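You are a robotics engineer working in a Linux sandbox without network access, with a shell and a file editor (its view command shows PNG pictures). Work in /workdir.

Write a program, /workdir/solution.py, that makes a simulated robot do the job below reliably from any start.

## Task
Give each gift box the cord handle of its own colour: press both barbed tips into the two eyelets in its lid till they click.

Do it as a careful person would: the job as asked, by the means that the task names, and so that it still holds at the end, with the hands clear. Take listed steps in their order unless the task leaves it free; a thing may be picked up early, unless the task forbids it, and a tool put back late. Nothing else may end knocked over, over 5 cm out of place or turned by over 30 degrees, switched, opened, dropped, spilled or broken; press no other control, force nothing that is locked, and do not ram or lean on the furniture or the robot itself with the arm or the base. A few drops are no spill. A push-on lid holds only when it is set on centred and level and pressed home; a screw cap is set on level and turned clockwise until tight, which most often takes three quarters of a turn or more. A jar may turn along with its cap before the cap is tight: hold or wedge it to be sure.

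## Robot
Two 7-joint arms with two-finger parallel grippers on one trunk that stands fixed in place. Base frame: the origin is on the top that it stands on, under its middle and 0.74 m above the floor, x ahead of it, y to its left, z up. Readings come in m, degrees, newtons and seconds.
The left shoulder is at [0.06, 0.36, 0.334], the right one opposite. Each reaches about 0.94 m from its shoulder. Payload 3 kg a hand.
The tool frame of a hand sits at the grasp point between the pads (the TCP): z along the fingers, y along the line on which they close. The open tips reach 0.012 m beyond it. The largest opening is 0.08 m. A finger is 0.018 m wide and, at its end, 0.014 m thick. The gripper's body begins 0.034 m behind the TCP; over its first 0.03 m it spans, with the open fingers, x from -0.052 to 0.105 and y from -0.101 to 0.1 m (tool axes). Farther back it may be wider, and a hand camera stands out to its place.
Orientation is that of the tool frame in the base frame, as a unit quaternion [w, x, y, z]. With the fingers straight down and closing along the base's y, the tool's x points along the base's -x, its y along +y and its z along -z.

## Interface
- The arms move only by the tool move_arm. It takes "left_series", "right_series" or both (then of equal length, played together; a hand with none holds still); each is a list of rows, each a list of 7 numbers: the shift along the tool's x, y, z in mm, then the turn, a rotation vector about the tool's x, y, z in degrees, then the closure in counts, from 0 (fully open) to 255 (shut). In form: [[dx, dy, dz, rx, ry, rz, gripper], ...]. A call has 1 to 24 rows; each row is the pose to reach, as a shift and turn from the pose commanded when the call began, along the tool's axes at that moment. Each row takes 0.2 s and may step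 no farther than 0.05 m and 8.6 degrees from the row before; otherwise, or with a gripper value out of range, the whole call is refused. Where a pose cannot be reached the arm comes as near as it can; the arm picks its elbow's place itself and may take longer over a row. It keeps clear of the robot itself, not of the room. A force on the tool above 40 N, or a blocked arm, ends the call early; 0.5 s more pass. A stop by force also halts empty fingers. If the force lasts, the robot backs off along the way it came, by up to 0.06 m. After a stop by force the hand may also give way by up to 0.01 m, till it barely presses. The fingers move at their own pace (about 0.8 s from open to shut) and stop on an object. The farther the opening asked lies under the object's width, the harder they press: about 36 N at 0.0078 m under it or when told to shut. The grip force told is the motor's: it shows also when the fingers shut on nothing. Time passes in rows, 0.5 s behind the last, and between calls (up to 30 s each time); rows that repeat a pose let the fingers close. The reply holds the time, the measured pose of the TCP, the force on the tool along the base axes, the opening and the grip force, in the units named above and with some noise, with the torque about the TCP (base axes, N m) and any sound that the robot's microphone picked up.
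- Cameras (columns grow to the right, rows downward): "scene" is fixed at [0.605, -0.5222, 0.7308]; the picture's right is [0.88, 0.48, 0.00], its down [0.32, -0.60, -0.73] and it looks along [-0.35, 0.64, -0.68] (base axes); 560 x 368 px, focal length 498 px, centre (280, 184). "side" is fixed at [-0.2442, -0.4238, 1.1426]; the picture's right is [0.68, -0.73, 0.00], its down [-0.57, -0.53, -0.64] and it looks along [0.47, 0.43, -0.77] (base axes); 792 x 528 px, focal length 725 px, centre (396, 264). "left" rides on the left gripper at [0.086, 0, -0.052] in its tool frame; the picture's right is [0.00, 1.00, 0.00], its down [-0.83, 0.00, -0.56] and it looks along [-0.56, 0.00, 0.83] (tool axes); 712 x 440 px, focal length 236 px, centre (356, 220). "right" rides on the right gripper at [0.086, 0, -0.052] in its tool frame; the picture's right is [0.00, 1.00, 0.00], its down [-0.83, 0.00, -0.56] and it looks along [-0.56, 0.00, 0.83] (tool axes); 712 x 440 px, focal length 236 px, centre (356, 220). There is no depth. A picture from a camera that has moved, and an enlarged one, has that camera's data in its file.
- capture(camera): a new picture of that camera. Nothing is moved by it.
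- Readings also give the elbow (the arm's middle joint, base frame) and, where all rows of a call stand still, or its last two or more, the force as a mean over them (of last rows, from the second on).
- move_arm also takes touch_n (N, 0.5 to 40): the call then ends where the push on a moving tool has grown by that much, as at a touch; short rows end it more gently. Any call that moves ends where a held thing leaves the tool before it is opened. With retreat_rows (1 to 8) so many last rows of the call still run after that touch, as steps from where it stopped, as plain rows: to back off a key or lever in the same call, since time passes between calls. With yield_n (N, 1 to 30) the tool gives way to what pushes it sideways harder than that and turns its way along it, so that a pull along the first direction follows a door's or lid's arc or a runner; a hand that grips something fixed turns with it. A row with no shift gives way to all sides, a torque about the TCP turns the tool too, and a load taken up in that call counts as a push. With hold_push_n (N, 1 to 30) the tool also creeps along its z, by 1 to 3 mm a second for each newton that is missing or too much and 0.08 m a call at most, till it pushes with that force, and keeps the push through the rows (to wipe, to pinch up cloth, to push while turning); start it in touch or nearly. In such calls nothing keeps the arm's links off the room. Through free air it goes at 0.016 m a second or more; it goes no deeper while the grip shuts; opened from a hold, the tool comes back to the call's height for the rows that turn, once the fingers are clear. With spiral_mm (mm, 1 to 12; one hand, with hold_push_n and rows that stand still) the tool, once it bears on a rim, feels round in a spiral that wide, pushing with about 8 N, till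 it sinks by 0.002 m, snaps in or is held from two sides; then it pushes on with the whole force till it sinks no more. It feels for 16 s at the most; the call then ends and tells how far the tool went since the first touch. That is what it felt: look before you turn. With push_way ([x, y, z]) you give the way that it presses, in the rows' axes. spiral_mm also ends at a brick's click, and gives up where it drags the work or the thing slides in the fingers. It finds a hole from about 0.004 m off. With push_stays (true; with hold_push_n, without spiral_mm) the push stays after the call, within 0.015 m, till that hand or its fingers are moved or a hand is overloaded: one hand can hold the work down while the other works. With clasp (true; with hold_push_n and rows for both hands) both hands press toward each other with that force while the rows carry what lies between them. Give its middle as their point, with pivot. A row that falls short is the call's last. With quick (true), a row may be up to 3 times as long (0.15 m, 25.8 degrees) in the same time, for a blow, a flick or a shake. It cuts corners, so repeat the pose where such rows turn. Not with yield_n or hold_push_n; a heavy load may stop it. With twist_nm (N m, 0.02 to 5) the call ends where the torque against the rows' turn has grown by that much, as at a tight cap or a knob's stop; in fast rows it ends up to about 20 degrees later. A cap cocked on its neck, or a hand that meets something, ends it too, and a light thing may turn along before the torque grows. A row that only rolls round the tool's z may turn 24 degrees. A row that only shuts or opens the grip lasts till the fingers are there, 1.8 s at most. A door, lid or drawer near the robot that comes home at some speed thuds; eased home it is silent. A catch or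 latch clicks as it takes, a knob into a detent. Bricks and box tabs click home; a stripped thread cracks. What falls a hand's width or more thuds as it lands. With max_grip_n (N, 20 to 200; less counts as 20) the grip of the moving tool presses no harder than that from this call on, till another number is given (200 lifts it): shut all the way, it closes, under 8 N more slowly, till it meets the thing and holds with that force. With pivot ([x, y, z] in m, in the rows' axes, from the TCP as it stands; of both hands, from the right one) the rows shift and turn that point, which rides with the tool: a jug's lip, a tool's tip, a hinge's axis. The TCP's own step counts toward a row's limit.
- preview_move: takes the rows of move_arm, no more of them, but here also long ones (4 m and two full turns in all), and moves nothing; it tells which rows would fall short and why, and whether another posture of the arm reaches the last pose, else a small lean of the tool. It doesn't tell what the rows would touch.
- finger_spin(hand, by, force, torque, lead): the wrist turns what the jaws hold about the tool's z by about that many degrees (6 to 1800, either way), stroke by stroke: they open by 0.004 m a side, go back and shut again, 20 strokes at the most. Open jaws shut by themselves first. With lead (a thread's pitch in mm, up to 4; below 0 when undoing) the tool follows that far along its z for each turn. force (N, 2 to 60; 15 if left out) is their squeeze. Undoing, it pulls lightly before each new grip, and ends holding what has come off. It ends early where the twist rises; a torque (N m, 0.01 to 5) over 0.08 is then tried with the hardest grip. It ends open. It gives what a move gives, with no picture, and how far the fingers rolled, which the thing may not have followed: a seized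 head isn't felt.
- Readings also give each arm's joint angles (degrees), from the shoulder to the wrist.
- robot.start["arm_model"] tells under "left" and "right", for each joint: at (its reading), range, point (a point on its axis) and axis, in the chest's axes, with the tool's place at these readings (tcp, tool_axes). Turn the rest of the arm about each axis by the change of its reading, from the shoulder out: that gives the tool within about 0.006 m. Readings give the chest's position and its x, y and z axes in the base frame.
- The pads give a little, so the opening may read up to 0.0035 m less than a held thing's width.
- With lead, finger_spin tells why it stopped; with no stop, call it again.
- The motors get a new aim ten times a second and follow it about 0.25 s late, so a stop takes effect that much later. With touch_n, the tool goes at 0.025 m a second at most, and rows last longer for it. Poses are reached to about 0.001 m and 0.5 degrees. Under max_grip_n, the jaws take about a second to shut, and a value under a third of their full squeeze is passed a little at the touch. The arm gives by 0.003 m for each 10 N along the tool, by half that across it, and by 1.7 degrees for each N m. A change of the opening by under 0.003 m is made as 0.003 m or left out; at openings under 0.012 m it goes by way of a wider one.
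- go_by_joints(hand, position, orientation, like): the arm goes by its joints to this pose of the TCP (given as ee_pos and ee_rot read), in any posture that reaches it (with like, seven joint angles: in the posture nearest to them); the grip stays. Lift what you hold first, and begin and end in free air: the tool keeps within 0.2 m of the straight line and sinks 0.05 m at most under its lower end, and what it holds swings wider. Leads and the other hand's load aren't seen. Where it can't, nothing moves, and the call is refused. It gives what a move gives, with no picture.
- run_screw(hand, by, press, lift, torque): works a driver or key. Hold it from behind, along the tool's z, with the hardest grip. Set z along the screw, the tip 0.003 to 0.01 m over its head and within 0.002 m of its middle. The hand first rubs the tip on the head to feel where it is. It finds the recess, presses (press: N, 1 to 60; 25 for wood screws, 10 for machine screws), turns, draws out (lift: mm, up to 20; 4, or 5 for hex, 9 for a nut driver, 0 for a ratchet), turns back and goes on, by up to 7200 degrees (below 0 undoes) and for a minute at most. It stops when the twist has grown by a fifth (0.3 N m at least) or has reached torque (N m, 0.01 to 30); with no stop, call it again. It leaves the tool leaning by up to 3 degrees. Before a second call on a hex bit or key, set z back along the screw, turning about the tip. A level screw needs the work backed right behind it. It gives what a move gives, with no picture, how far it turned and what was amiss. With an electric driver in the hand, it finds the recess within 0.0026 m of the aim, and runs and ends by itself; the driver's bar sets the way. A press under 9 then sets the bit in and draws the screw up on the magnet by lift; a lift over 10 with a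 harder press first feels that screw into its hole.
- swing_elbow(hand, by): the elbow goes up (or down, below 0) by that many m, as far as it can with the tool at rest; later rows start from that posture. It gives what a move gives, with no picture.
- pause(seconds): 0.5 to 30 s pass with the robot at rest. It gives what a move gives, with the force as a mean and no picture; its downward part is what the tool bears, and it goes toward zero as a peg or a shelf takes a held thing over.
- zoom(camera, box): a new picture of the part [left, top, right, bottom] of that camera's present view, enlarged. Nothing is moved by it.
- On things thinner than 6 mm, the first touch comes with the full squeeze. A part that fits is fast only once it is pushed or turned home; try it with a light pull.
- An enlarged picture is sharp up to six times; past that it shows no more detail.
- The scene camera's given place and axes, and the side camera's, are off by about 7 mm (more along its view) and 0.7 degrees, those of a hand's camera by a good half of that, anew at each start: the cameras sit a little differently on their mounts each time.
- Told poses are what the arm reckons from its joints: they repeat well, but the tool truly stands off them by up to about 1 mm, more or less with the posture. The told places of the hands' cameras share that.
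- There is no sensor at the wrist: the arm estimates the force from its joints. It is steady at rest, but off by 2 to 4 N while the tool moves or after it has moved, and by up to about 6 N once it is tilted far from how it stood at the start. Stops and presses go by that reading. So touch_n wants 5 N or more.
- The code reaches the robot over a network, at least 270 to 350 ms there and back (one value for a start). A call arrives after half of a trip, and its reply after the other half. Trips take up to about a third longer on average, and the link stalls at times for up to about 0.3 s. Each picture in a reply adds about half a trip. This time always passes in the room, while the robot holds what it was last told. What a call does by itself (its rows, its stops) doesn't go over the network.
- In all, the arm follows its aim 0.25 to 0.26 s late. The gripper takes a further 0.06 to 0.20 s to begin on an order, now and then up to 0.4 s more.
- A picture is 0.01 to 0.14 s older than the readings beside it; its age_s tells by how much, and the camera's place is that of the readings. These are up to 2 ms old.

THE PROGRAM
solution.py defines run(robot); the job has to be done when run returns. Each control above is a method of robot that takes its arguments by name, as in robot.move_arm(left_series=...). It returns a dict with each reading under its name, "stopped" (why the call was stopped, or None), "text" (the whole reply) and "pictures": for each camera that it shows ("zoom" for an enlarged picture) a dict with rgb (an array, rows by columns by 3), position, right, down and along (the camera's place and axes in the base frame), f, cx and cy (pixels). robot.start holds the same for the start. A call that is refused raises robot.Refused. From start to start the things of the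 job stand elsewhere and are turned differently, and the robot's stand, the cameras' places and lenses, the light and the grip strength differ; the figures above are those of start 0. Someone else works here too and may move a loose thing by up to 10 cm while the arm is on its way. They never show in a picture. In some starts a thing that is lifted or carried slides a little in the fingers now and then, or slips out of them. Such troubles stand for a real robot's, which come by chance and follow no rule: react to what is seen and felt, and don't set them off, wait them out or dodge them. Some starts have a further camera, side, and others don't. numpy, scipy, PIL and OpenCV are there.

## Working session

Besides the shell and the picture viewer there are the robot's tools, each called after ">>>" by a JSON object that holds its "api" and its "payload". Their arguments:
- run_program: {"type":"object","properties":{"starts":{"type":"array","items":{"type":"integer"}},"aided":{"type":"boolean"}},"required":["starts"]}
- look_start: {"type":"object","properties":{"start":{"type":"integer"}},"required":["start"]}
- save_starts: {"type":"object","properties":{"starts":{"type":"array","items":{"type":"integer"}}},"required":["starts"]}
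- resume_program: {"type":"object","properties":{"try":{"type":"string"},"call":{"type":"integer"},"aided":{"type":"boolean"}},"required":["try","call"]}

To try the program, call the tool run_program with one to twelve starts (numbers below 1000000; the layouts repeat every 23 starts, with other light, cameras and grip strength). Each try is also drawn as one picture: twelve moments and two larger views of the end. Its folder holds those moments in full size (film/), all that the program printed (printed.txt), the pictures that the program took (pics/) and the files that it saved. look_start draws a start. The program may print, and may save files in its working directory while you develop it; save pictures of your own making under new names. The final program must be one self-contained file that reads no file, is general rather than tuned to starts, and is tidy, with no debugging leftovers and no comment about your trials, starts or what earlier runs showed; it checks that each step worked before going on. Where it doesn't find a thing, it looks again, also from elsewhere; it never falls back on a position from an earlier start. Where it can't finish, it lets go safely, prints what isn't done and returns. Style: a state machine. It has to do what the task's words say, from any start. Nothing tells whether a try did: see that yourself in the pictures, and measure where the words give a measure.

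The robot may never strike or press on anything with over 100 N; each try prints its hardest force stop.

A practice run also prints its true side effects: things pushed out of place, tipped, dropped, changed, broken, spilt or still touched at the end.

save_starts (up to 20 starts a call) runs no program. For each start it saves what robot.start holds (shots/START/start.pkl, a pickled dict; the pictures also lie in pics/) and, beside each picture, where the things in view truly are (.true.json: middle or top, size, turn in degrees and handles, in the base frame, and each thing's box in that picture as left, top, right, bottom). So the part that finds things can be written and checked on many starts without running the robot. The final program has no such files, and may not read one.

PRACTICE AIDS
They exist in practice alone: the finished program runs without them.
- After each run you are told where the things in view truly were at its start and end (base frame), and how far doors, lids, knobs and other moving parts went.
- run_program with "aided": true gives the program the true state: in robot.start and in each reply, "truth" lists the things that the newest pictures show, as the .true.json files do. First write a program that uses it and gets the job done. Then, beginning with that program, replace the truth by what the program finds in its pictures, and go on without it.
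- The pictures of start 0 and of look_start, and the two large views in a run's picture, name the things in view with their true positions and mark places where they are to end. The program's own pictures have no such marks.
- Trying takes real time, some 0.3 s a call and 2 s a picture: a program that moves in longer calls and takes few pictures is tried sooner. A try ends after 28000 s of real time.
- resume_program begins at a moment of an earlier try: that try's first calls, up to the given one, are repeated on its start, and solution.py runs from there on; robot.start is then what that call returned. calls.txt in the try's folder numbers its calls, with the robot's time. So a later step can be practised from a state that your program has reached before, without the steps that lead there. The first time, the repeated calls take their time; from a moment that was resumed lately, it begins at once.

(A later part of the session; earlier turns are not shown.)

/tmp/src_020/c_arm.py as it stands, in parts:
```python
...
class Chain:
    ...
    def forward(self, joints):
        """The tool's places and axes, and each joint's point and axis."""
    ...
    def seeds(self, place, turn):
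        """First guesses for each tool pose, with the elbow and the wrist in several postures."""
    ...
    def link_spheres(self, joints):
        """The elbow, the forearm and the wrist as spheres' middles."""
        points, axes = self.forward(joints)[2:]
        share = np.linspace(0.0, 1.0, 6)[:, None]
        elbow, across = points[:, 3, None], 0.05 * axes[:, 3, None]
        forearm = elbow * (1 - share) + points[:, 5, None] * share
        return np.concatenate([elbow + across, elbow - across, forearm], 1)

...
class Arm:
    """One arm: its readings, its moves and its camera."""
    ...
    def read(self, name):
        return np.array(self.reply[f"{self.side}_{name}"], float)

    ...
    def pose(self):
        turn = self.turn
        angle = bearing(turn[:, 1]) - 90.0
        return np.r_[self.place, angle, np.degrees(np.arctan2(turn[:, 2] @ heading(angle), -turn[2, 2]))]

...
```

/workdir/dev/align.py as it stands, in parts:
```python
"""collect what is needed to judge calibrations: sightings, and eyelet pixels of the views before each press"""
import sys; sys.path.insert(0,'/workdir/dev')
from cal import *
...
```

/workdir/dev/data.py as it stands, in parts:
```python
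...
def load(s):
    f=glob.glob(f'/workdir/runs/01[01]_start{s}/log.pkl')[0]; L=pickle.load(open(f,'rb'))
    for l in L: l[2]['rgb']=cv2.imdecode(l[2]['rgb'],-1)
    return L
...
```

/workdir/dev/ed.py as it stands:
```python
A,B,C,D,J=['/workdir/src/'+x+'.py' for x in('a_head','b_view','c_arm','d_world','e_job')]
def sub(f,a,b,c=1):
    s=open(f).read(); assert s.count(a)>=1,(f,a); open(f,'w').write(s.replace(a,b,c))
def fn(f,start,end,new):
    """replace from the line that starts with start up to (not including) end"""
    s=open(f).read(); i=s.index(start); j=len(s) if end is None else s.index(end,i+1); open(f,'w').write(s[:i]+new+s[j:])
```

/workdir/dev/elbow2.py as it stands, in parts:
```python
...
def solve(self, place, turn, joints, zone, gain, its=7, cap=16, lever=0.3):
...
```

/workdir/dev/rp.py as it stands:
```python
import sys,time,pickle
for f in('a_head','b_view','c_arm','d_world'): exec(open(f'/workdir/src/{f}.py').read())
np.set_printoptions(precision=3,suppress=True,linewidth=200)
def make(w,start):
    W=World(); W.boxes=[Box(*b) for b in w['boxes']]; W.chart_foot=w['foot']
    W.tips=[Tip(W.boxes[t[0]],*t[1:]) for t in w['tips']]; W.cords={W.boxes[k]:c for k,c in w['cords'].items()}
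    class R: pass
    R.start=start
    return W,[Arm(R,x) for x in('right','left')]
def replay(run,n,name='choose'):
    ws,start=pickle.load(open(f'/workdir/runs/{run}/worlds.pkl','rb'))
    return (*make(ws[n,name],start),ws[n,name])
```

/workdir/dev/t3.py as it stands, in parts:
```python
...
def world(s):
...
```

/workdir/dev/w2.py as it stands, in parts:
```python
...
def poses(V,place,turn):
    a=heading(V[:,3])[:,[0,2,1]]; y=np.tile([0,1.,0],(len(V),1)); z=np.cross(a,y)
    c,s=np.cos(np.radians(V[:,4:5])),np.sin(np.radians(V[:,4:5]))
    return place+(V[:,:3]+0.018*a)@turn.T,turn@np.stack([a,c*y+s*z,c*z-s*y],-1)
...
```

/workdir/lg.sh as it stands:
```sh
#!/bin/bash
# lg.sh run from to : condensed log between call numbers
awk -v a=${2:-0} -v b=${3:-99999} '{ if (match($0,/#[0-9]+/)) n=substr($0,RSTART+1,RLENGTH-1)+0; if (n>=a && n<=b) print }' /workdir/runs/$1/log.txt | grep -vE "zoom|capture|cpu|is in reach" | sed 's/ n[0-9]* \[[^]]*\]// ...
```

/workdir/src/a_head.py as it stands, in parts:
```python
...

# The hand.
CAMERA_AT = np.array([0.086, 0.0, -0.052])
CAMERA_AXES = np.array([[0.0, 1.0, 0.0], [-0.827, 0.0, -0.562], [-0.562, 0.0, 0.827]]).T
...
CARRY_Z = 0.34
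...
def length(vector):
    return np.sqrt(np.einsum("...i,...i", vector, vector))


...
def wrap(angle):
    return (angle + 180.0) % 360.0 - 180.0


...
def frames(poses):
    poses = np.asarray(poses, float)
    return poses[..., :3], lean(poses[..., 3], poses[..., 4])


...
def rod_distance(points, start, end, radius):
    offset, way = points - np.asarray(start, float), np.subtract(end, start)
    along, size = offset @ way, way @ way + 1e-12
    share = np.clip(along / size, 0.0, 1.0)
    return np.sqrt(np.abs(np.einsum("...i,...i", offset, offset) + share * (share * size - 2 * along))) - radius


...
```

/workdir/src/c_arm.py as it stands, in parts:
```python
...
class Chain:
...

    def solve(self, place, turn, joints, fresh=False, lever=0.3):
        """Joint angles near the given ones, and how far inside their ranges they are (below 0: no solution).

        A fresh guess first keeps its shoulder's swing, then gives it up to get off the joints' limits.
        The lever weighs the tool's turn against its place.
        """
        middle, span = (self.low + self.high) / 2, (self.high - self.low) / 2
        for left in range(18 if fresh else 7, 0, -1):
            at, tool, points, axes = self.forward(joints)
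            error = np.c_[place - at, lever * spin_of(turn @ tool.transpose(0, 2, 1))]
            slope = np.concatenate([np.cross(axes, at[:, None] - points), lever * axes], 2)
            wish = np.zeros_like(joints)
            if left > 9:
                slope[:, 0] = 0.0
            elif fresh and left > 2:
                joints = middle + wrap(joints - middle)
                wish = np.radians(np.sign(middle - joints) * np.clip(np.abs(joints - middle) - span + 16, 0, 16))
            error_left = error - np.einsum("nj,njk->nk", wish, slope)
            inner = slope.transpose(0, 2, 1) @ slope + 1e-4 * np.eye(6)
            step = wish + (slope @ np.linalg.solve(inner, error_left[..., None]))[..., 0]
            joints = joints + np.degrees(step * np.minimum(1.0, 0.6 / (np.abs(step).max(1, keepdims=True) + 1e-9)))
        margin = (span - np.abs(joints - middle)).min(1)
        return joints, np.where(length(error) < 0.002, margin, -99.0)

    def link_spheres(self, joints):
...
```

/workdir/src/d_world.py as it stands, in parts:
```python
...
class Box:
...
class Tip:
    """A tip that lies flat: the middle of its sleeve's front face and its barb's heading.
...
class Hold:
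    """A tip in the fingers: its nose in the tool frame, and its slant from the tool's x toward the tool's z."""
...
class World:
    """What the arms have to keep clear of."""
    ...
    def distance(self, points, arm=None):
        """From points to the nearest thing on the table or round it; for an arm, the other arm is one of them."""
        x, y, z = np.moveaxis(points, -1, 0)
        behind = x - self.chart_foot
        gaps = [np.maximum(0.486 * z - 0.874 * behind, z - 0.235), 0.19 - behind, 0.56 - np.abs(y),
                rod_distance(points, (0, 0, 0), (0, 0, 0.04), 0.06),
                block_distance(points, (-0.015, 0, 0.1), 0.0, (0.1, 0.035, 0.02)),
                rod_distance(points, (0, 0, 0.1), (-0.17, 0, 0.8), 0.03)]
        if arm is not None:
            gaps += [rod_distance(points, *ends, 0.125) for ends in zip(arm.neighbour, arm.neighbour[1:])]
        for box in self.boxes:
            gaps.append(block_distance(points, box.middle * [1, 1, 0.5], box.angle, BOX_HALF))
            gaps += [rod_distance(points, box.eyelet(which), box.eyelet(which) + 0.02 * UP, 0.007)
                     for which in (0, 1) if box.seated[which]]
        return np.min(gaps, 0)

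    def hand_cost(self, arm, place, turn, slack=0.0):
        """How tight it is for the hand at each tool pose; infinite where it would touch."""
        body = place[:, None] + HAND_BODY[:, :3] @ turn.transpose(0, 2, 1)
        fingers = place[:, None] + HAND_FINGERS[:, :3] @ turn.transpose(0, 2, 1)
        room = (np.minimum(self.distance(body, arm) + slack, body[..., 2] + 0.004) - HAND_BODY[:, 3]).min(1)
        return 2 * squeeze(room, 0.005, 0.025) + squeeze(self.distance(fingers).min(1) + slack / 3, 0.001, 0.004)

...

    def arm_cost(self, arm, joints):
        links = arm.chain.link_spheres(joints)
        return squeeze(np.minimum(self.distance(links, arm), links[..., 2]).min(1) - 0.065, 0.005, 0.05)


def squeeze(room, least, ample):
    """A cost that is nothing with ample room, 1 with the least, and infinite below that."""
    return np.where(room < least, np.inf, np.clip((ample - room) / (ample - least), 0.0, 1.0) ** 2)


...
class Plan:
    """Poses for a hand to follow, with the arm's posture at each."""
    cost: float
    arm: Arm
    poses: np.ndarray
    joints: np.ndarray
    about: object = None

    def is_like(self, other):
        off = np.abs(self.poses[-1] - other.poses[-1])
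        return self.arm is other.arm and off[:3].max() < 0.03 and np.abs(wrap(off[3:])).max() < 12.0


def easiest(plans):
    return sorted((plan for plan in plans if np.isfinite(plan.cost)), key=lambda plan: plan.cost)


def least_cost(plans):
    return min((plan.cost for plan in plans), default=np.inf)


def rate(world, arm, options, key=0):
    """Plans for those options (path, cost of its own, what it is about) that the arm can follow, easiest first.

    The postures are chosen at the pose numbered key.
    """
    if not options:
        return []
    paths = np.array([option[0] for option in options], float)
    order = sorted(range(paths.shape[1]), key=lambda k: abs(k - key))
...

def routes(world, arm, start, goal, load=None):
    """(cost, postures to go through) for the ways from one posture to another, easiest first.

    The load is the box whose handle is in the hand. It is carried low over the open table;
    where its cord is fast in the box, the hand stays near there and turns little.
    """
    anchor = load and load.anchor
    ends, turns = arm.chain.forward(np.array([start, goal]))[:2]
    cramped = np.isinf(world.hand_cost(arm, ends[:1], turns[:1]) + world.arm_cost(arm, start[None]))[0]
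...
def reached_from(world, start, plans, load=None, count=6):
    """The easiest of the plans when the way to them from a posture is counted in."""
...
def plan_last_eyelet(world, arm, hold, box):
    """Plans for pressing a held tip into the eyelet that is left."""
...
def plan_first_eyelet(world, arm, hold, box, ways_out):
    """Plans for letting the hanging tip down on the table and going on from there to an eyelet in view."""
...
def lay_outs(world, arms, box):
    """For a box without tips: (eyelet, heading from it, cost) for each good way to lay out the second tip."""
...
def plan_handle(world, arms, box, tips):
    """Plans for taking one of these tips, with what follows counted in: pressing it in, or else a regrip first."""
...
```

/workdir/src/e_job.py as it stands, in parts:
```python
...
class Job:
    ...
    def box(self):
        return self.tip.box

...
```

```bash
cd /workdir && awk '/^carry @231.8/,/^aim @259.9/' runs/021_start77/log.txt | grep -v "zoom\|capture" | cut -c1-260; echo; awk '/^regrip/{c++} c==2' runs/021_start23/log.txt | grep -v "zoom\|capture" | cut -c1-300 | head -60; grep -c "held thing left" runs/0[12]*/log.txt | grep -v ":0"; ls -d runs/0[12]*/log.txt | wc -l
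```

```text
carry @231.8 #158
    #159 235.5 move_arm r n9 [ 197.1    0.2 -211.9    0.     0.     0.   255. ] -> [0.1805 0.0799 0.3402] F [-0.2 -1.4  0.3] w 0.0108 q [ 54.  -4.   5. 124.  36.  86.  48.]
    hold [16.9673  0.675  29.4995] 43.1 -> [16.9632  0.7125 29.4947] 43.1
    #161 239.9 go_by_joints r like [ 35.  -2.  37. 116.  13.  80.  25.] -> [0.1763 0.1215 0.3535] F [-1.  -1.5 -0.1] w 0.0108 q [ 38.  -2.  34. 116.  14.  80.  25.]
    #162 241.8 go_by_joints r like [ 10.   7.  72. 112. -10.  75.   1.] -> [0.1713 0.1643 0.3467] F [ 1.5 -0.5 -4.2] w 0.0108 q [ 11.   7.  70. 112.  -9.  75.   1.]
    #163 243.9 go_by_joints r like [ -5.  38.  92. 119. -36.  58. -22.] -> [0.1672 0.2058 0.3201] F [ 1.4 -2.2 -1.3] w 0.0108 q [ -5.  37.  92. 119. -35.  57. -23.]
    #164 243.9 preview_move r every row is in reach
  plan right hue -79 cost 6.8 first [  0.167   0.206   0.32  125.     11.929] last [ 0.314  0.172  0.147 50.    46.929] about 0
  cpu 2.0
locate_eyelet @243.9 #164
    hold [16.9632  0.7125 29.4947] 43.1 -> [16.4198 -0.0375 28.8493] 43.1
    #167 247.4 move_arm r n4 [ 15.4  -0.3  73.5   0.1  -5.1  -0.1 255. ] -> [0.1667 0.206  0.2449] F [ 0.3 -1.7 -0.9] w 0.0108 q [ -2.  40.  82. 126. -41.  43. -22.]
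    #168 249.3 move_arm r n5 [ 52.5 -45.2  62.5  12.3 -14.5  27.6 255. ] -> [0.2231 0.2059 0.1704] F [ 1.7 -0.3 -1. ] w 0.0108 q [ 15.  30.  50. 132. -56.   3.  16.]
    #170 253.1 move_arm r n8 [  33.2 -119.5   37.7   28.8  -14.4   34.5  255. ] -> [0.3423 0.2085 0.1186] F [ 0.9 -0.6  2. ] w 0.0108 q [103.  42. -40. 131.  -8. -29.  39.]
  boxes -79 [0.3525 0.251 ] 84.4 [0 0] m1; -22 [0.3451 0.0854] 90.3 [0 0] m0; 130 [ 0.3286 -0.0542] 93.7 [1 1] m0
  cpu 0.8
line_up @253.1 #170
    hold [16.4198 -0.0375 28.8493] 43.1 -> [14.9767  0.1941 30.2969] 41.5
  boxes -79 [0.3526 0.2509] 84.4 [0 0] m1; -22 [0.3451 0.0854] 90.3 [0 0] m0; 130 [ 0.3286 -0.0542] 93.7 [1 1] m0
  cpu 0.7
aim @253.1 #172
    #173 256.6 move_arm r n2 [ 19.   -1.1  13.1   0.1  -1.5   0.3 255. ] -> [0.3416 0.2048 0.0968] F [ 1.5  0.3 -0.6] w 0.0108 q [100.  45. -35. 130.  -0. -33.  33.]
    hold [14.9767  0.1941 30.2969] 41.5 -> [15.1967  0.4266 30.561 ] 41.5
  cpu 0.7
press @256.6 #174
    #175 258.7 move_arm r n2 [  4.5  -0.    4.    0.    0.    0.  255. ] -> [0.3415 0.2051 0.0954] F [ 1.4 -1.   0.3] w 0.0108 q [101.  46. -38. 130.  -2. -33.  37.]
    #176 259.9 move_arm r n2 [ -4.5   0.   -4.    0.    0.    0.  255. ] -> [0.3412 0.2051 0.101 ] F [ 0.5 -1.8  0.2] w 0.0108 q [102.  45. -38. 130.  -3. -32.  36.]
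  cpu 0.0
aim @259.9 #176

regrip @414.4 #249
    #250 416.1 move_arm l n3 [  0.    0.    0.    0.    0.    0.  197.6] -> [ 0.3398 -0.2689  0.0133] F [-0.8 -0.6  0.9] w 0.0176 q [ 83.  53. -19.  90.  24.  41.  88.]
    #251 418.3 move_arm l n7 [ -0.9  -0.5  -2.6   0.   43.    0.3 197.6] -> [ 0.3408 -0.2685  0.0164] F [0.7 2.  3. ] w 0.0176 q [53. 54.  6. 88. 52. 51. 52.]
  cpu 0.0
grasp @418.3 #251
    #252 420.0 move_arm l n3 [  0.   0.   0.   0.   0.   0. 255.] -> [ 0.3407 -0.2686  0.0163] F [0.7 2.1 3. ] w 0.0109 q [53. 54.  6. 88. 52. 51. 52.]
    #253 421.3 move_arm l n1 [ 22.9  -0.1 -24.7  -0.1   0.   -0.1 255. ] -> [ 0.3407 -0.2691  0.0504] F [0.5 0.4 3.7] w 0.0109 q [53. 50.  6. 90. 52. 53. 54.]
    hold [15.9672 -0.     28.4057] 42.8 -> [15.8721 -0.81   28.2897] 42.8
  cpu 0.7
carry @421.3 #254
    #255 424.0 move_arm l n3 [ 54.2  -0.  -58.3  -0.    0.   -0.  255. ] -> [ 0.3406 -0.2678  0.1288] F [-0.5  0.1  2.8] w 0.0109 q [53. 41.  5. 94. 50. 56. 59.]
    hold [15.8721 -0.81   28.2897] 42.8 -> [15.8563 -1.0425 28.2703] 42.8
    #257 427.7 go_by_joints l like [ 73.  23. -11. 121.  79.  14.   4.] -> [ 0.3965 -0.1778  0.1702] F [-0.1 -1.5 -0.2] w 0.0112 q [ 70.  22.  -9. 121.  78.  13.   5.]
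    #258 go_by_joints REFUSED it found no way there; nothing moved
    #259 429.8 go_by_joints l like [ 81.  30. -17. 117.  92.  -7. -23.] -> [ 0.4405 -0.1416  0.1566] F [ 2.7 -0.8  0.4] w 0.0112 q [ 79.  29. -15. 118.  89.  -8. -21.]
    #260 431.6 go_by_joints l like [ 91.  37. -25. 114. 106. -27. -51.] -> [ 0.4519 -0.0885  0.1709] F [ 0.   0.8 -0.6] w 0.0112 q [ 95.  38. -31. 113. 112. -25. -55.]
    #261 431.6 preview_move l every row is in reach
  plan left hue 130 cost 3.1 first [  0.452  -0.089   0.171 -10.     47.213] last [  0.408  -0.082   0.145 -10.     47.213] about 1
  cpu 0.8
locate_eyelet @431.6 #261
    hold [15.8563 -1.0425 28.2703] 42.8 -> [15.0145 -1.7025 27.2391] 42.8
    #265 435.6 move_arm l n3 [ 39.5  -1.6  35.2   0.   -0.1  -0.2 255. ] -> [ 0.4509 -0.0901  0.1192] F [-1.1  1.9 -1.6] w 0.0112 q [102.  48. -37. 114. 108. -18. -41.]
  boxes -78 [0.4501 0.2367] 101.6 [1 1] m0; -21 [0.4357 0.0445] 95.9 [1 1] m0; 130 [ 0.4436 -0.1252] 63.1 [1 0] m2
  cpu 0.8
line_up @435.6 #265
    hold [15.0145 -1.7025 27.2391] 42.8 -> [15.3842 -1.56   27.7036] 42.8
  boxes -78 [0.4501 0.2367] 101.6 [1 1] m0; -21 [0.4357 0.0445] 95.9 [1 1] m0; 130 [ 0.4436 -0.1252] 63.1 [1 0] m2
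  cpu 0.7
aim @435.6 #267
    #268 440.4 move_arm l n3 [ 18.4   0.1  16.3  -0.1  -0.   -0.1 255. ] -> [ 0.4519 -0.0893  0.0944] F [-1.3  1.6 -5.3] w 0.0112 q [107.  55. -42. 115. 104. -12. -31.] STOPPED stopped in row 3 (left hand): the arm was blocked (upper arm on the robot's body); the commanded pose is now the measured o
  cpu 0.0
carry @440.4 #268
    #269 443.6 move_arm l n2 [-26.   -0.3 -24.3  -0.3  -0.    0.3 255. ] -> [ 0.4784 -0.0951  0.1655] F [14.2 -2.3 25.4] w 0.0000 q [102.  48. -40. 113. 101. -22. -39.] STOPPED stopped in row 2 (left hand): the arm was blocked; the commanded pose is now the measured one <heard: thud>
    TRUTH moved green gift box [ 0.445 -0.124  0.03  -0.117] -> [ 0.453 -0.101  0.03  -0.117]
  plan left hue 130 cost 3.1 first [  0.452  -0.089   0.171 -10.     47.213] last [  0.408  -0.082   0.145 -10.     47.213] about 1
  cpu 0.0
let_go @443.6 #269
    #270 445.5 move_arm l n3 [  0.    0.    0.    0.    0.    0.  165.8] -> [ 0.4449 -0.0892  0.0959] F [ 0.5  0.1 -2.2] w 0.0282 q [104.  55. -36. 114. 100. -22. -37.]
    #271 447.6 move_arm l n6 [-18.4  10.6 -75.1   6.1  -0.4  -7.7 165.8] -> [ 0.3991 -0.0782  0.1586] F [ 1.   0.9 -2. ] w 0.0282 q [114.  40. -41. 133.  76. -23.  -9.]
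    #272 448.9 move_arm l n2 [-32.4  -0.1 -25.8  -0.1  -0.    0.1 165.8] -> [ 0.3991 -0.0778  0.2003] F [ 1.2  1.4 -2. ] w 0.0282 q [119.  36. -47. 129.  96. -21. -32.]
  cpu 0.0
survey @448.9 #272
    #273 452.5 go_by_joints l like [ 89. -10. -42. 113.   8.  88.  47.] -> [0.3628 0.0002 0.4217] F [-0.6 -0.5  1.6] w 0.0282 q [ 87. -10. -40. 112.   8.  89.  47.]
  boxes -78 [0.4501 0.2367] 101.6 [1 1] m0; -21 [0.4357 0.0445] 95.9 [1 1] m0; 130 [ 0.4526 -0.1022] 62.9 [1 0] m3
  tips 130 [ 0.439 -0.297  0.006] -83 s1.17 c0
  cpu 0.5
choose @452.5 #274
    #275 457.1 go_by_joints l like [  0. -40.   0. 100.   0. 120.   0.] -> [0.2995 0.3598 0.6856] F [ 0.2 -0.8 -1.5] w 0.0282 q [  0. -40.  -0. 100.   0. 120.  -0.]
  plan left hue 130 cost 3.1 first [  0.452  -0.089   0.171 -10.     47.213] last [  0.408  -0.082   0.145 -10.     47.213] about 1
  cpu 0.2
survey @457.1 #275
    #276 459.5 go_by_joints r like [ 44.  -7.  -0. 112.  14.  90.  42.] -> [0.3627 0.0002 0.4217] F [-0.8 -0.8  0.7] w 0.0278 q [ 42.  -7.   2. 112.  14.  90.  42.]
  boxes -78 [0.4501 0.2367] 101.6 [1 1] m0; -21 [0.4357 0.0445] 95.9 [1 1] m0; 130 [ 0.4532 -0.1011] 62.9 [1 0] m11
  tips 130 [ 0.439 -0.296  0.006] -84 s1.16 c0
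  cpu 0.5
choose @459.5 #277
    #278 463.1 go_by_joints r like [  0. -40.   0. 100.   0. 120.   0.] -> [ 0.2993 -0.3599  0.6858] F [-0.7 -0.6  1.8] w 0.0278 q [  0. -40.  -0. 100.   0. 120.  -0.]
  plan left hue 130 cost 3.1 first [  0.452  -0.089   0.171 -10.     47.213] last [  0.408  -0.082   0.145 -10.     47.213] about 1
  cpu 0.2
survey @463.1 #278
runs/013_start1/log.txt:1
runs/016_start8/log.txt:1
runs/021_start77/log.txt:1
42
```

```bash
cd /workdir && ls shots shots/0 shots/0/pics; python - <<'E'
import json,glob
for s in range(12):
    seen={}
    for f in glob.glob(f'/workdir/shots/{s}/pics/*.true.json'):
        d=json.load(open(f))
        for t in (d if isinstance(d,list) else d.get('things',d)):
            seen[t['name']]=t
    if s==0:
        for t in seen.values(): print(t)
    print(s,[(n,[round(x,3) for x in t.get('centre',t.get('top',[]))],t.get('size'),t.get('yaw')) for n,t in seen.items() if 'handle' not in n and 'tip' not in n and 'gift' not in n], 'boxes x', [round(t['centre'][0],3) for n,t in seen.items() if 'gift box' in n and 'centre' in t])
E
```

```text
shots:
0
1
10
11
2
3
4
5
6
7
8
9

shots/0:
pics
start.pkl

shots/0/pics:
000_left.json
000_left.png
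000_left.true.json
000_right.json
000_right.png
000_right.true.json
000_scene.json
000_scene.png
000_scene.true.json
000_side.json
000_side.png
000_side.true.json
{'name': 'purple cord handle', 'centre': [0.228, 0.011, 0.003], 'corners': [[0.194, 0.029, 0.002], [0.201, -0.017, 0.002], [0.285, -0.011, 0.007], [0.276, 0.048, 0.007]], 'top_z': 0.007}
{'name': 'purple cord tip', 'centre': [0.302, -0.008, 0.007], 'size': [0.013, 0.013, 0.036], 'yaw': -81.0, 'tilt': 90, 'foot_top_z': [0.0, 0.013]}
{'name': 'pink cord handle', 'centre': [0.237, -0.12, 0.003], 'corners': [[0.201, -0.105, 0.002], [0.213, -0.151, 0.002], [0.296, -0.135, 0.007], [0.28, -0.077, 0.007]], 'top_z': 0.007}
{'name': 'pink cord tip', 'centre': [0.312, -0.131, 0.007], 'size': [0.013, 0.013, 0.036], 'yaw': -75.0, 'tilt': 90, 'foot_top_z': [0.0, 0.013]}
{'name': 'green cord handle', 'centre': [0.24, 0.312, 0.003], 'corners': [[0.202, 0.306, 0.002], [0.273, 0.261, 0.007], [0.301, 0.314, 0.007], [0.224, 0.348, 0.002]], 'top_z': 0.007}
{'name': 'green cord tip', 'centre': [0.288, 0.253, 0.007], 'size': [0.013, 0.013, 0.036], 'yaw': -118.0, 'tilt': 90, 'foot_top_z': [0.0, 0.013]}
{'name': 'purple cord spool', 'centre': [0.635, 0.53, 0.045], 'size': [0.092, 0.092, 0.09], 'yaw': -90.0, 'tilt': 0, 'foot_top_z': [0.0, 0.09], 'box': [372, 197, 440, 279]}
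{'name': 'purple gift box', 'centre': [0.449, 0.236, 0.03], 'size': [0.12, 0.075, 0.06], 'yaw': -78.0, 'tilt': 0, 'foot_top_z': [0.0, 0.06], 'box': [79, 58, 241, 156]}
{'name': 'handle chart', 'centre': [0.613, 0.127, 0.113], 'size': [0.42, 0.17, 0.225], 'yaw': -92.0, 'tilt': 0, 'foot_top_z': [0.0, 0.225], 'box': [0, 159, 292, 369]}
{'name': 'green gift box', 'centre': [0.445, -0.124, 0.03], 'size': [0.12, 0.075, 0.06], 'yaw': -117.0, 'tilt': 0, 'foot_top_z': [0.0, 0.06]}
{'name': 'pink gift box', 'centre': [0.435, 0.044, 0.03], 'size': [0.12, 0.075, 0.06], 'yaw': -84.0, 'tilt': 0, 'foot_top_z': [0.0, 0.06], 'box': [0, 49, 94, 135]}
{'name': 'green webbing roll', 'centre': [0.625, -0.38, 0.013], 'size': [0.124, 0.121, 0.025], 'yaw': -90.0, 'tilt': 0, 'foot_top_z': [0.0, 0.025]}
0 [('purple cord spool', [0.635, 0.53, 0.045], [0.092, 0.092, 0.09], -90.0), ('green webbing roll', [0.625, -0.38, 0.013], [0.124, 0.121, 0.025], -90.0)] boxes x [0.449, 0.445, 0.435]
1 [('purple cord spool', [0.635, 0.38, 0.045], [0.092, 0.092, 0.09], -90.0), ('green webbing roll', [0.625, -0.53, 0.013], [0.124, 0.121, 0.025], -90.0)] boxes x [0.451, 0.422, 0.414]
2 [('purple cord spool', [0.635, 0.48, 0.045], [0.092, 0.092, 0.09], -90.0)] boxes x [0.468, 0.438, 0.43]
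3 [('purple cord spool', [0.635, 0.48, 0.045], [0.092, 0.092, 0.09], -90.0), ('green webbing roll', [0.625, -0.43, 0.013], [0.124, 0.121, 0.025], -90.0)] boxes x [0.44, 0.425, 0.416]
4 [('purple cord spool', [0.635, 0.38, 0.045], [0.092, 0.092, 0.09], -90.0)] boxes x [0.421, 0.432, 0.431]
5 [('purple cord spool', [0.535, 0.43, 0.045], [0.092, 0.092, 0.09], -90.0), ('green webbing roll', [0.525, -0.48, 0.013], [0.124, 0.121, 0.025], -90.0)] boxes x [0.317, 0.338, 0.347]
6 [('green webbing roll', [0.625, -0.53, 0.013], [0.124, 0.121, 0.025], -90.0), ('purple cord spool', [0.635, 0.38, 0.045], [0.092, 0.092, 0.09], -90.0)] boxes x [0.406, 0.449, 0.439]
7 [('purple cord spool', [0.635, 0.48, 0.045], [0.092, 0.092, 0.09], -90.0), ('green webbing roll', [0.625, -0.43, 0.013], [0.124, 0.121, 0.025], -90.0)] boxes x [0.429, 0.422, 0.456]
8 [('purple cord spool', [0.535, 0.53, 0.045], [0.092, 0.092, 0.09], -90.0)] boxes x [0.345, 0.328, 0.352]
9 [('purple cord spool', [0.635, 0.43, 0.045], [0.092, 0.092, 0.09], -90.0), ('green webbing roll', [0.625, -0.48, 0.013], [0.124, 0.121, 0.025], -90.0)] boxes x [0.421, 0.45, 0.453]
10 [('green webbing roll', [0.625, -0.48, 0.013], [0.124, 0.121, 0.025], -90.0), ('purple cord spool', [0.635, 0.43, 0.045], [0.092, 0.092, 0.09], -90.0)] boxes x [0.468, 0.446, 0.427]
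11 [('purple cord spool', [0.635, 0.48, 0.045], [0.092, 0.092, 0.09], -90.0), ('green webbing roll', [0.625, -0.43, 0.013], [0.124, 0.121, 0.025], -90.0)] boxes x [0.453, 0.447, 0.46]
```

View /workdir/start0/pics/000_side.png

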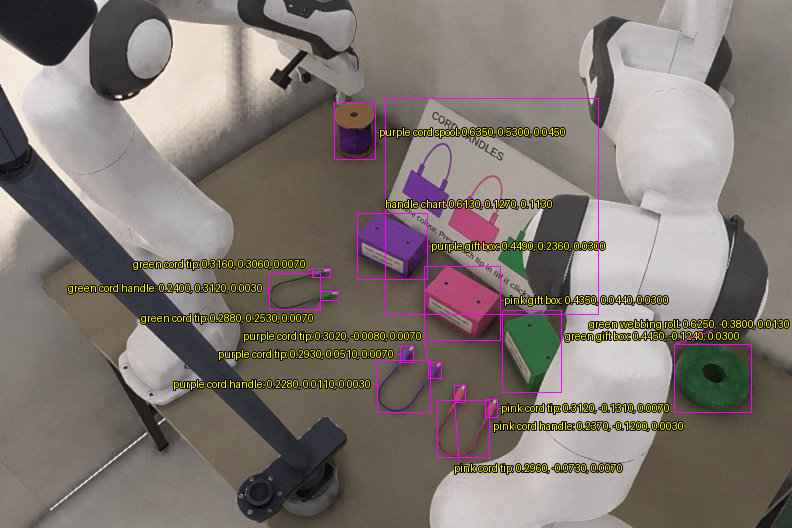

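```bash
cd /workdir && rm -rf /tmp/src_021 && cp -r src /tmp/src_021 && cat > /tmp/e.py <<'E'
import sys; sys.path.insert(0,'/workdir/dev')
from ed import *
# --- chain: fewer rounds for short steps
sub(C,'''    def solve(self, place, turn, joints, fresh=False, lever=0.3):
        """Joint angles near the given ones, and how far inside their ranges they are (below 0: no solution).
''','''    def solve(self, place, turn, joints, rounds=7, fresh=False, lever=0.3):
        """Joint angles near the given ones, and how far each is inside its range (below 0: no solution).
''')
sub(C,"for left in range(18 if fresh else 7, 0, -1):","for left in range(18 if fresh else rounds, 0, -1):")
sub(C,'''        margin = (span - np.abs(joints - middle)).min(1)
        return joints, np.where(length(error) < 0.002, margin, -99.0)
''','''        return joints, np.where(length(error)[:, None] < 0.002, span - np.abs(joints - middle), -99.0)
''')
sub(D,'''                rod_distance(points, (0, 0, 0.1), (-0.17, 0, 0.8), 0.03)]''','''                rod_distance(points, *POLE)]''')
sub(A,'''# The hand.
''','''# The robot.
POLE = ((0.0, 0.0, 0.1), (-0.17, 0.0, 0.8), 0.03)
LINK_RADIUS = 0.065
''')
fn(D,'    def arm_cost(self, arm, joints):','def squeeze(','''    def arm_cost(self, arm, joints, slack=0.0):
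        """How tight it is for the arm in each posture; the elbow, whose place is unsure, shuns the cameras' pole."""
        links = arm.chain.link_spheres(joints)
        room = np.minimum(self.distance(links, arm), links[..., 2]).min(1) - LINK_RADIUS + slack
        from_pole = rod_distance(links, *POLE).min(1) - LINK_RADIUS + slack
        return squeeze(room, 0.005, 0.05) + 4.0 * squeeze(from_pole, 0.015, 0.06)


''')
fn(D,'def rate(world, arm, options, key=0):','def routes(','''def rehearse(world, arm, joints, paths, slack=0.0):
    """The strain on an arm that follows each path from a posture at its first pose.

    Near a limit of one of its joints, the elbow's apart, the robot swings the arm in ways that can't be foreseen.
    """
    strain = world.arm_cost(arm, joints, slack)
    for k in range(1, paths.shape[1]):
        change = paths[:, k] - paths[:, k - 1]
        change[:, 3] = wrap(change[:, 3])
        count = int((np.abs(change) / [0.07, 0.07, 0.07, 15.0, 15.0]).max()) + 1
        for step in range(1, count + 1):
            joints, margins = arm.chain.solve(*frames(paths[:, k - 1] + change * step / count), joints, rounds=4)
            margins = margins + 250.0 * slack
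            limits = squeeze(margins.min(1), 4.0, 22.0) + 3.0 * squeeze(np.delete(margins, 3, 1).min(1), 4.0, 16.0)
            strain = np.maximum(strain, limits + world.arm_cost(arm, joints, slack))
    return joints, strain


def rate(world, arm, options, key=0):
    """Plans for those options (path, cost of its own, what it is about) that the arm can follow, easiest first.

    The postures are sought at the pose numbered key.
    """
    if not options:
        return []
    paths = np.array([option[0] for option in options], float)
    place, turn = frames(paths)
    tight = np.zeros(len(paths))
    for k in sorted(range(paths.shape[1]), key=lambda k: abs(k - key)):
        free = np.isfinite(tight)
        tight[free] = np.maximum(tight[free], world.hand_cost(arm, place[free, k], turn[free, k]))
    index = np.flatnonzero(np.isfinite(tight))
    joints, count = arm.chain.seeds(place[index, key], turn[index, key])
    index = np.repeat(index, count)
    for k in range(key, -1, -1):
        joints, margins = arm.chain.solve(place[index, k], turn[index, k], joints, fresh=k == key)
        keep = (margins.min(1) > 4.0) & np.isfinite(world.arm_cost(arm, joints))
        index, joints = index[keep], joints[keep]
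    if not len(index):
        return []
    last, strain = rehearse(world, arm, joints, paths[index])
    total = tight[index] + strain + (joints[:, 2] ** 2 + last[:, 2] ** 2) / 200.0 ** 2
    best = {(index[i], *np.round(joints[i, 4:] / 90.0)): i for i in np.argsort(-total)}
    return easiest(Plan(total[i] + options[n][1], arm, paths[n], (joints[i], last[i]), options[n][2])
                   for (n, *_), i in best.items())


''')
sub(D,'''    """Poses for a hand to follow, with the arm's posture at each."""''','''    """Poses for a hand to follow, with the arm's postures at the first and the last of them."""''')
sub(D,"    joints: np.ndarray\n","    joints: tuple\n")
E
python /tmp/e.py && cat > dev/feas.py <<'E'
"""feas.py srcdir out run... : best plan costs in the saved worlds"""
import sys,time,pickle,glob
src=sys.argv[1]
for f in('a_head','b_view','c_arm','d_world'): exec(open(f'{src}/{f}.py').read())
np.set_printoptions(precision=3,suppress=True,linewidth=200)
def make(w,start):
    W=World(); W.boxes=[Box(*b) for b in w['boxes']]; W.chart_foot=w['foot']
    W.tips=[Tip(W.boxes[t[0]],*t[1:]) for t in w['tips']]; W.cords={W.boxes[k]:c for k,c in w['cords'].items()}
    class R: pass
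    R.start=start
    return W,[Arm(R,x) for x in('right','left')]
out={}
for run in sys.argv[3:]:
    ws,start=pickle.load(open(f'{run}/worlds.pkl','rb'))
    for (n,name),w in ws.items():
        W,arms=make(w,start); t0=time.time()
        if name=='choose':
            r=[]
            for b in W.boxes:
                tips=[t for t in W.tips if t.box is b]
                if b.empty and tips and (any(b.seated) or n<40):
                    p=plan_handle(W,arms,b,tips)[:1]
                    out[run[-11:],n,'choose',int(b.hue),sum(b.seated)]=(p and '%s%d'%(p[0].arm.side[0],p[0].poses[3,4]),least_cost(p),time.time()-t0); t0=time.time()
        elif name=='carry':
            arm=arms[w['side']=='left']; b=W.boxes[w['box']]; h=Hold(*w['hold'])
            if not h.is_fit_to_press: continue
            p=plan_last_eyelet(W,arm,h,b) if any(b.seated) else plan_first_eyelet(W,arm,h,b,lay_outs(W,arms,b))
            q=w['joints']; pl,tu=arm.chain.forward(q[None])[:2]
            for z in np.linspace(pl[0,2],max(pl[0,2],0.13 if any(b.seated) else CARRY_Z),4): q=arm.chain.solve(np.r_[pl[0,:2],z][None],tu,q[None])[0][0]
            p=reached_from(W,q,p,b,10)[:1]
            out[run[-11:],n,'carry',int(b.hue),sum(b.seated)]=(p and '%s%d'%(arm.side[0],p[0].poses[-1,3]),least_cost(p),time.time()-t0)
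pickle.dump(out,open(sys.argv[2],'wb'))
E
cat > dev/feas2.py <<'E'
import sys,pickle,numpy as np
a,b=[pickle.load(open(f,'rb')) for f in sys.argv[1:3]]
for k in a:
    if k in b and (not np.isfinite(b[k][1]) or abs(b[k][1]-a[k][1])>float(sys.argv[3])): print(*k,'|',a[k][0],'%.1f'%a[k][1],'->',b[k][0],'%.1f'%b[k][1])
print(len(a),'cpu',sum(v[2] for v in a.values()),sum(v[2] for v in b.values()))
E
export OMP_NUM_THREADS=1; (python dev/feas.py /tmp/src_021 /tmp/f_old.pkl runs/021_* & python dev/feas.py src /tmp/f_new.pkl runs/021_*; wait); python dev/feas2.py /tmp/f_old.pkl /tmp/f_new.pkl 1.5
```

```text
021_start23 41 carry -78 0 | r40 4.2 -> r40 7.9
021_start23 254 carry 130 1 | l-10 3.2 -> l-30 30.7
021_start23 268 carry 130 1 | l-10 2.7 -> l-30 19.4
021_start23 274 choose 130 1 | [] inf -> [] inf
021_start23 277 choose 130 1 | [] inf -> [] inf
021_start24 29 choose 127 0 | l-36 2.6 -> l0 5.4
021_start24 90 carry -19 1 | l-60 1.9 -> l-60 3.4
021_start24 128 carry 127 0 | l-50 3.1 -> l-60 4.9
021_start25 78 carry 125 1 | l-10 1.6 -> l30 11.1
021_start25 240 carry -72 1 | r-10 1.4 -> r30 5.2
021_start26 152 carry -20 1 | l-50 2.2 -> l-50 4.7
021_start26 229 carry -78 1 | r0 1.2 -> r0 3.1
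021_start27 80 carry 132 1 | l-40 1.7 -> l-40 4.5
021_start27 130 carry -21 0 | l-50 4.9 -> l-50 7.3
021_start27 256 carry -82 1 | r60 3.0 -> r60 5.1
021_start28 29 choose 138 0 | r-36 7.8 -> r-36 13.1
021_start28 115 carry 138 0 | r-40 6.3 -> r-50 11.1
021_start28 168 carry 138 1 | [] inf -> [] inf
021_start28 179 carry 138 1 | l-40 3.4 -> [] inf
021_start28 278 choose -32 1 | r-43 2.7 -> r-43 5.3
021_start28 289 carry -32 1 | r-20 1.9 -> r-20 4.7
021_start29 89 carry -85 1 | r40 2.4 -> r40 6.8
021_start29 237 carry -25 1 | l20 2.3 -> l10 8.8
021_start30 88 carry -80 1 | r0 1.8 -> r40 4.4
021_start30 126 carry -20 0 | l-50 4.8 -> [] inf
021_start32 140 carry -19 0 | l-40 4.2 -> l-50 6.4
021_start32 179 carry -19 1 | r50 1.9 -> r50 4.1
021_start33 88 carry 127 1 | l10 1.3 -> l0 4.5
021_start33 250 carry -78 1 | r-10 1.5 -> r0 5.0
021_start34 258 carry 123 1 | l10 2.0 -> l-40 4.8
021_start34 443 choose -70 1 | [] inf -> [] inf
021_start77 29 choose -79 0 | r-14 8.9 -> r-14 10.6
021_start77 29 choose -22 0 | r24 10.7 -> l24 13.4
021_start77 68 choose 130 1 | l-43 2.9 -> l0 5.1
021_start77 79 carry 130 1 | r-30 1.9 -> r-60 6.6
021_start77 158 carry -79 0 | r50 6.8 -> r50 16.8
021_start77 236 carry -79 0 | r50 6.5 -> [] inf
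021_start77 397 carry -22 0 | r-50 5.2 -> r-50 9.7
021_start77 513 carry -79 1 | r40 3.6 -> r40 5.3
169 cpu 178.90967798233032 206.26814079284668
```

```bash
cd /workdir && cat > /tmp/a.py <<'E'
import sys; sys.path.insert(0,'/workdir/dev')
from rp import *
def det(run,n):
    W,arms,w=replay(run,n,'carry')
    arm=arms[w['side']=='left']; box=W.boxes[w['box']]; hold=Hold(*w['hold'])
    print(run,n,arm.side,box.middle,round(box.angle),box.seated,hold.slant,w['joints'])
    P=plan_last_eyelet(W,arm,hold,box) if any(box.seated) else plan_first_eyelet(W,arm,hold,box,lay_outs(W,arms,box))
    for p in P[:8]:
        q=p.joints[0][None]; mm=np.full(7,999.); pole=9
        for k in range(1,len(p.poses)):
            for sh in (.33,.66,1):
                q,m=arm.chain.solve(*frames([p.poses[k-1]+(p.poses[k]-p.poses[k-1])*sh]),q); mm=np.minimum(mm,m[0]); pole=min(pole,rod_distance(arm.chain.link_spheres(q),*POLE).min()-0.065)
        r=routes(W,arm,w['joints'],p.joints[0],box)
        print('  ',p.poses[-1,3],'%.1f'%p.cost,p.joints[0].round(),'margins',mm.round(),'pole %.3f'%pole,'hand %.1f'%W.hand_cost(arm,*frames(p.poses)).max(),'route',r and '%.1f'%r[0][0])
det('021_start25',78);det('021_start29',237);det('021_start28',179);det('021_start30',126);det('021_start77',236);det('021_start23',254)
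E
OMP_NUM_THREADS=1 python /tmp/a.py
```

```text
021_start25 78 left [ 0.438 -0.129  0.061] 74 [True, False] 43.101899750904 [58.9 48.1  9.5 95.  91.9 14.1 60.7]
   -30.0 0.6 [  93.   25.  -46.  120. -139.    2. -195.] margins [ 71.  66. 122.  45.  16.  37.  14.] pole 0.137 hand 0.0 route 46.9
   -20.0 1.4 [ 111.   42.  -65.  114. -140.   -9. -172.] margins [46. 53. 98. 52. 24. 26. 37.] pole 0.035 hand 0.0 route 44.8
   30.0 9.8 [112.  39. -56. 118. -23.  43. 110.] margins [ 50.  50. 110.  57. 141.  69.   5.] pole 0.016 hand 1.6 route 0.8
021_start29 237 left [ 0.439 -0.093  0.061] 109 [False, True] 42.88337553404245 [ 55.   35.7   3.1 112.3   7.7  74.1   8.6]
   -30.0 2.3 [  95.   31.  -48.  114. -136.   -1. -193.] margins [ 68.  61. 119.  50.  21.  34.  15.] pole 0.115 hand 1.8 route 11.1
   10.0 8.1 [110.  36. -55. 122. -39.  27. 108.] margins [ 49.  50. 110.  51. 126.  53.   4.] pole 0.022 hand 1.0 route 0.3
   -30.0 9.3 [109.  39. -58. 136. -14. -21.  54.] margins [ 49.  45. 104.  31. 151.   4.  60.] pole 0.020 hand 1.8 route 0.4
021_start28 179 left [ 0.337 -0.206  0.061] 96 [False, True] 42.85667622656737 [ 18.7  44.7  44.2 120.8   6.4  50.8  50.8]
021_start30 126 left [0.456 0.007 0.061] 86 [False, False] 36.035302053428325 [ 66.4  34.1   6.7 116.3 -53.6  51.5 -37.8]
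021_start77 236 right [0.352 0.25  0.061] 84 [False, False] 43.073356049045366 [ 53.9  29.8  10.  126.2  39.2  55.3  28.7]
021_start23 254 left [ 0.445 -0.124  0.061] 63 [True, False] 42.78701882351857 [53.2 49.8  5.7 90.  51.8 52.6 54.3]
   -30.0 0.9 [  87.   24.  -41.  119. -140.    3. -196.] margins [ 77.  66. 127.  46.  14.  38.  14.] pole 0.151 hand 0.4 route 30.2
   -20.0 3.2 [ 108.   42.  -62.  112. -150.   -8. -162.] margins [ 49.  51. 100.  54.  14.  26.  47.] pole 0.035 hand 1.7 route 28.5
```

```bash
cd /workdir && ./lg.sh 021_start25 78 104 200 | grep "q \[" | sed 's/F \[.*\] w/w/' ; echo; ./lg.sh 021_start30 126 142 200 | grep "q \[\|plan" | sed 's/F \[.*\] w/w/'; echo;  ./lg.sh 021_start28 179 200 200 | grep "q \[\|plan" | sed 's/F \[.*\] w/w/'; echo;  ./lg.sh 021_start77 236 255 200 | grep "q \[\|plan" | sed 's/F \[.*\] w/w/'
```

```text
 #79 136.6 move_arm l -> [ 0.3618 -0.2952 0.1291] w 0.0108 q [ 60. 38. 7. 102. 81. 16. 74.]
 #83 140.2 go_by_joints l -> [ 0.3897 -0.2539 0.1167] w 0.0108 q [ 66. 37. 2. 105. 86. 4. 44.]
 #84 142.1 go_by_joints l -> [ 0.4147 -0.2047 0.1207] w 0.0108 q [ 74. 37. -6. 107. 94. -7. 11.]
 #86 144.2 go_by_joints l -> [ 0.4317 -0.1502 0.1387] w 0.0108 q [ 84. 37. -18. 109. 107. -17. -26.]
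 #87 146.0 go_by_joints l -> [ 0.4387 -0.0933 0.1726] w 0.0108 q [ 95. 37. -28. 112. 113. -27. -55.]
 #92 150.1 move_arm l -> [ 0.4376 -0.0929 0.1204] w 0.0108 q [103. 48. -36. 115. 107. -19. -40.]
 #95 153.0 move_arm l -> [ 0.4381 -0.0927 0.097 ] w 0.0108 q [104. 52. -38. 114. 106. -16. -36.]
 #97 155.5 move_arm l -> [ 0.4384 -0.0929 0.0905] w 0.0108 q [106. 54. -39. 114. 106. -15. -34.]
 #98 156.8 move_arm l -> [ 0.4385 -0.0927 0.0893] w 0.0108 q [106. 54. -39. 114. 106. -15. -34.]
 #99 158.3 move_arm l -> [ 0.4383 -0.0928 0.088 ] w 0.0108 q [106. 54. -39. 114. 106. -14. -34.]
 #100 159.9 move_arm l -> [ 0.4383 -0.0927 0.0856] w 0.0108 q [106. 54. -38. 116. 98. -15. -26.]
 #101 161.7 move_arm l -> [ 0.4386 -0.0927 0.0843] w 0.0108 q [102. 52. -34. 118. 89. -18. -18.]
 #102 163.0 move_arm l -> [ 0.4381 -0.0925 0.0833] w 0.0108 q [102. 52. -34. 119. 86. -18. -15.]
 #103 164.2 move_arm l -> [ 0.4384 -0.0926 0.0797] w 0.0108 q [105. 54. -37. 120. 85. -16. -12.] <heard: snap>
 #104 165.5 move_arm l -> [ 0.4384 -0.0926 0.0797] w 0.0108 q [105. 54. -37. 120. 85. -16. -11.]

 #127 217.0 move_arm l -> [ 0.2961 -0.1418 0.34 ] w 0.0117 q [ 63. 6. 14. 113. -38. 75. -62.]
 #129 221.6 go_by_joints l -> [ 0.2727 -0.0217 0.3203] w 0.0117 q [ 91. -26. -35. 146. 4. 48. -69.]
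 plan left hue -20 cost 4.8 first [ 0.272 -0.021 0.32 -125. 18.965] last [ 0.416 0.016 0.139 -50. 53.965] about 0
 #133 225.5 move_arm l -> [ 0.2722 -0.0202 0.2442] w 0.0117 q [ 98. -20. -43. 153. 15. 35. -82.]
 #134 227.4 move_arm l -> [ 0.3273 -0.0221 0.17 ] w 0.0117 q [ 143. -30. -88. 153. 62. -2. -110.]
 #136 231.5 move_arm l -> [ 0.4485 -0.0205 0.1203] w 0.0117 q [ 115. 41. -64. 138. 155. 38. -126.]
 #139 234.9 move_arm l -> [ 0.4478 -0.0215 0.0953] w 0.0117 q [ 113. 45. -61. 138. 159. 41. -127.]
 #141 237.6 move_arm l -> [ 0.4478 -0.0216 0.0901] w 0.0117 q [ 112. 45. -60. 138. 159. 41. -127.]
 #142 238.9 move_arm l -> [ 0.4478 -0.0212 0.0886] w 0.0117 q [ 112. 46. -60. 138. 160. 41. -127.]

 #180 296.4 move_arm l -> [ 0.1999 -0.1174 0.1301] w 0.0110 q [ 13. 35. 51. 123. 12. 58. 51.]
 #182 300.1 go_by_joints l -> [ 0.2666 -0.1769 0.1702] w 0.0110 q [ 14. 32. 60. 121. -50. 51. 79.]
 #183 302.6 go_by_joints l -> [ 0.3342 -0.2359 0.1702] w 0.0110 q [ 10. 42. 60. 119. -116. 44. 109.]
 plan left hue 138 cost 3.4 first [ 0.334 -0.236 0.17 -40. 47.143] last [ 0.3 -0.208 0.144 -40. 47.143] about 0
 #188 306.5 move_arm l -> [ 0.3357 -0.2362 0.1192] w 0.0110 q [ 14. 48. 56. 117. -123. 46. 113.]
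 #191 309.5 move_arm l -> [ 0.3357 -0.236 0.0953] w 0.0110 q [ 16. 51. 54. 116. -126. 47. 115.]
 #193 311.8 move_arm l -> [ 0.3353 -0.2362 0.0894] w 0.0110 q [ 16. 51. 53. 116. -127. 47. 115.]
 #194 313.0 move_arm l -> [ 0.3355 -0.2361 0.0882] w 0.0110 q [ 16. 51. 53. 116. -127. 47. 116.]
 #195 314.2 move_arm l -> [ 0.3352 -0.2362 0.0871] w 0.0110 q [ 16. 52. 53. 116. -128. 47. 116.]
 #196 315.4 move_arm l -> [ 0.3354 -0.2363 0.0844] w 0.0110 q [ 16. 52. 53. 116. -128. 48. 116.]
 #197 316.6 move_arm l -> [ 0.3355 -0.2363 0.0833] w 0.0110 q [ 17. 52. 53. 116. -128. 48. 116.]
 #198 317.8 move_arm l -> [ 0.3354 -0.2361 0.0787] w 0.0110 q [ 17. 52. 53. 116. -129. 48. 116.] <heard: snap>
 #199 318.9 move_arm l -> [ 0.3354 -0.2361 0.0783] w 0.0110 q [ 17. 52. 53. 116. -129. 48. 116.]
 #200 320.1 move_arm l -> [ 0.3355 -0.2361 0.0783] w 0.0110 q [ 17. 52. 53. 115. -129. 48. 116.]

 #237 348.4 move_arm r -> [0.1792 0.0907 0.3399] w 0.0111 q [ 50. -2. 11. 121. 35. 87. 47.]
 #239 352.8 go_by_joints r -> [0.1788 0.1097 0.3534] w 0.0111 q [ 27. -3. 45. 116. 10. 82. 51.]
 #240 354.8 go_by_joints r -> [0.1779 0.1277 0.3458] w 0.0111 q [ -4. 2. 86. 114. -14. 81. 54.]
 #241 356.9 go_by_joints r -> [0.1771 0.1465 0.32 ] w 0.0111 q [-24. 31. 108. 131. -44. 57. 59.]
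 plan right hue -79 cost 6.4 first [ 0.177 0.146 0.32 50. 11.927] last [ 0.314 0.172 0.146 50. 46.927] about 0
 #246 363.1 move_arm r -> [0.3424 0.2056 0.1181] w 0.0108 q [ 7. 46. 56. 121. -131. 36. 110.]
 #249 365.8 move_arm r -> [0.3399 0.2058 0.0965] w 0.0108 q [ 6. 52. 58. 122. -140. 41. 113.]
 #251 368.1 move_arm r -> [0.34 0.2054 0.0904] w 0.0108 q [ 5. 54. 58. 122. -140. 43. 112.]
 #252 369.3 move_arm r -> [0.3398 0.2052 0.0893] w 0.0108 q [ 4. 56. 59. 122. -141. 44. 111.]
 #253 370.5 move_arm r -> [0.3401 0.2053 0.0882] w 0.0108 q [ 3. 58. 61. 122. -142. 45. 109.]
 #254 371.7 move_arm r -> [0.3399 0.2054 0.0856] w 0.0108 q [ 2. 60. 61. 122. -142. 46. 108.]
 #255 372.9 move_arm r -> [0.3398 0.2055 0.0846] w 0.0108 q [ 1. 61. 62. 122. -143. 47. 107.]
```

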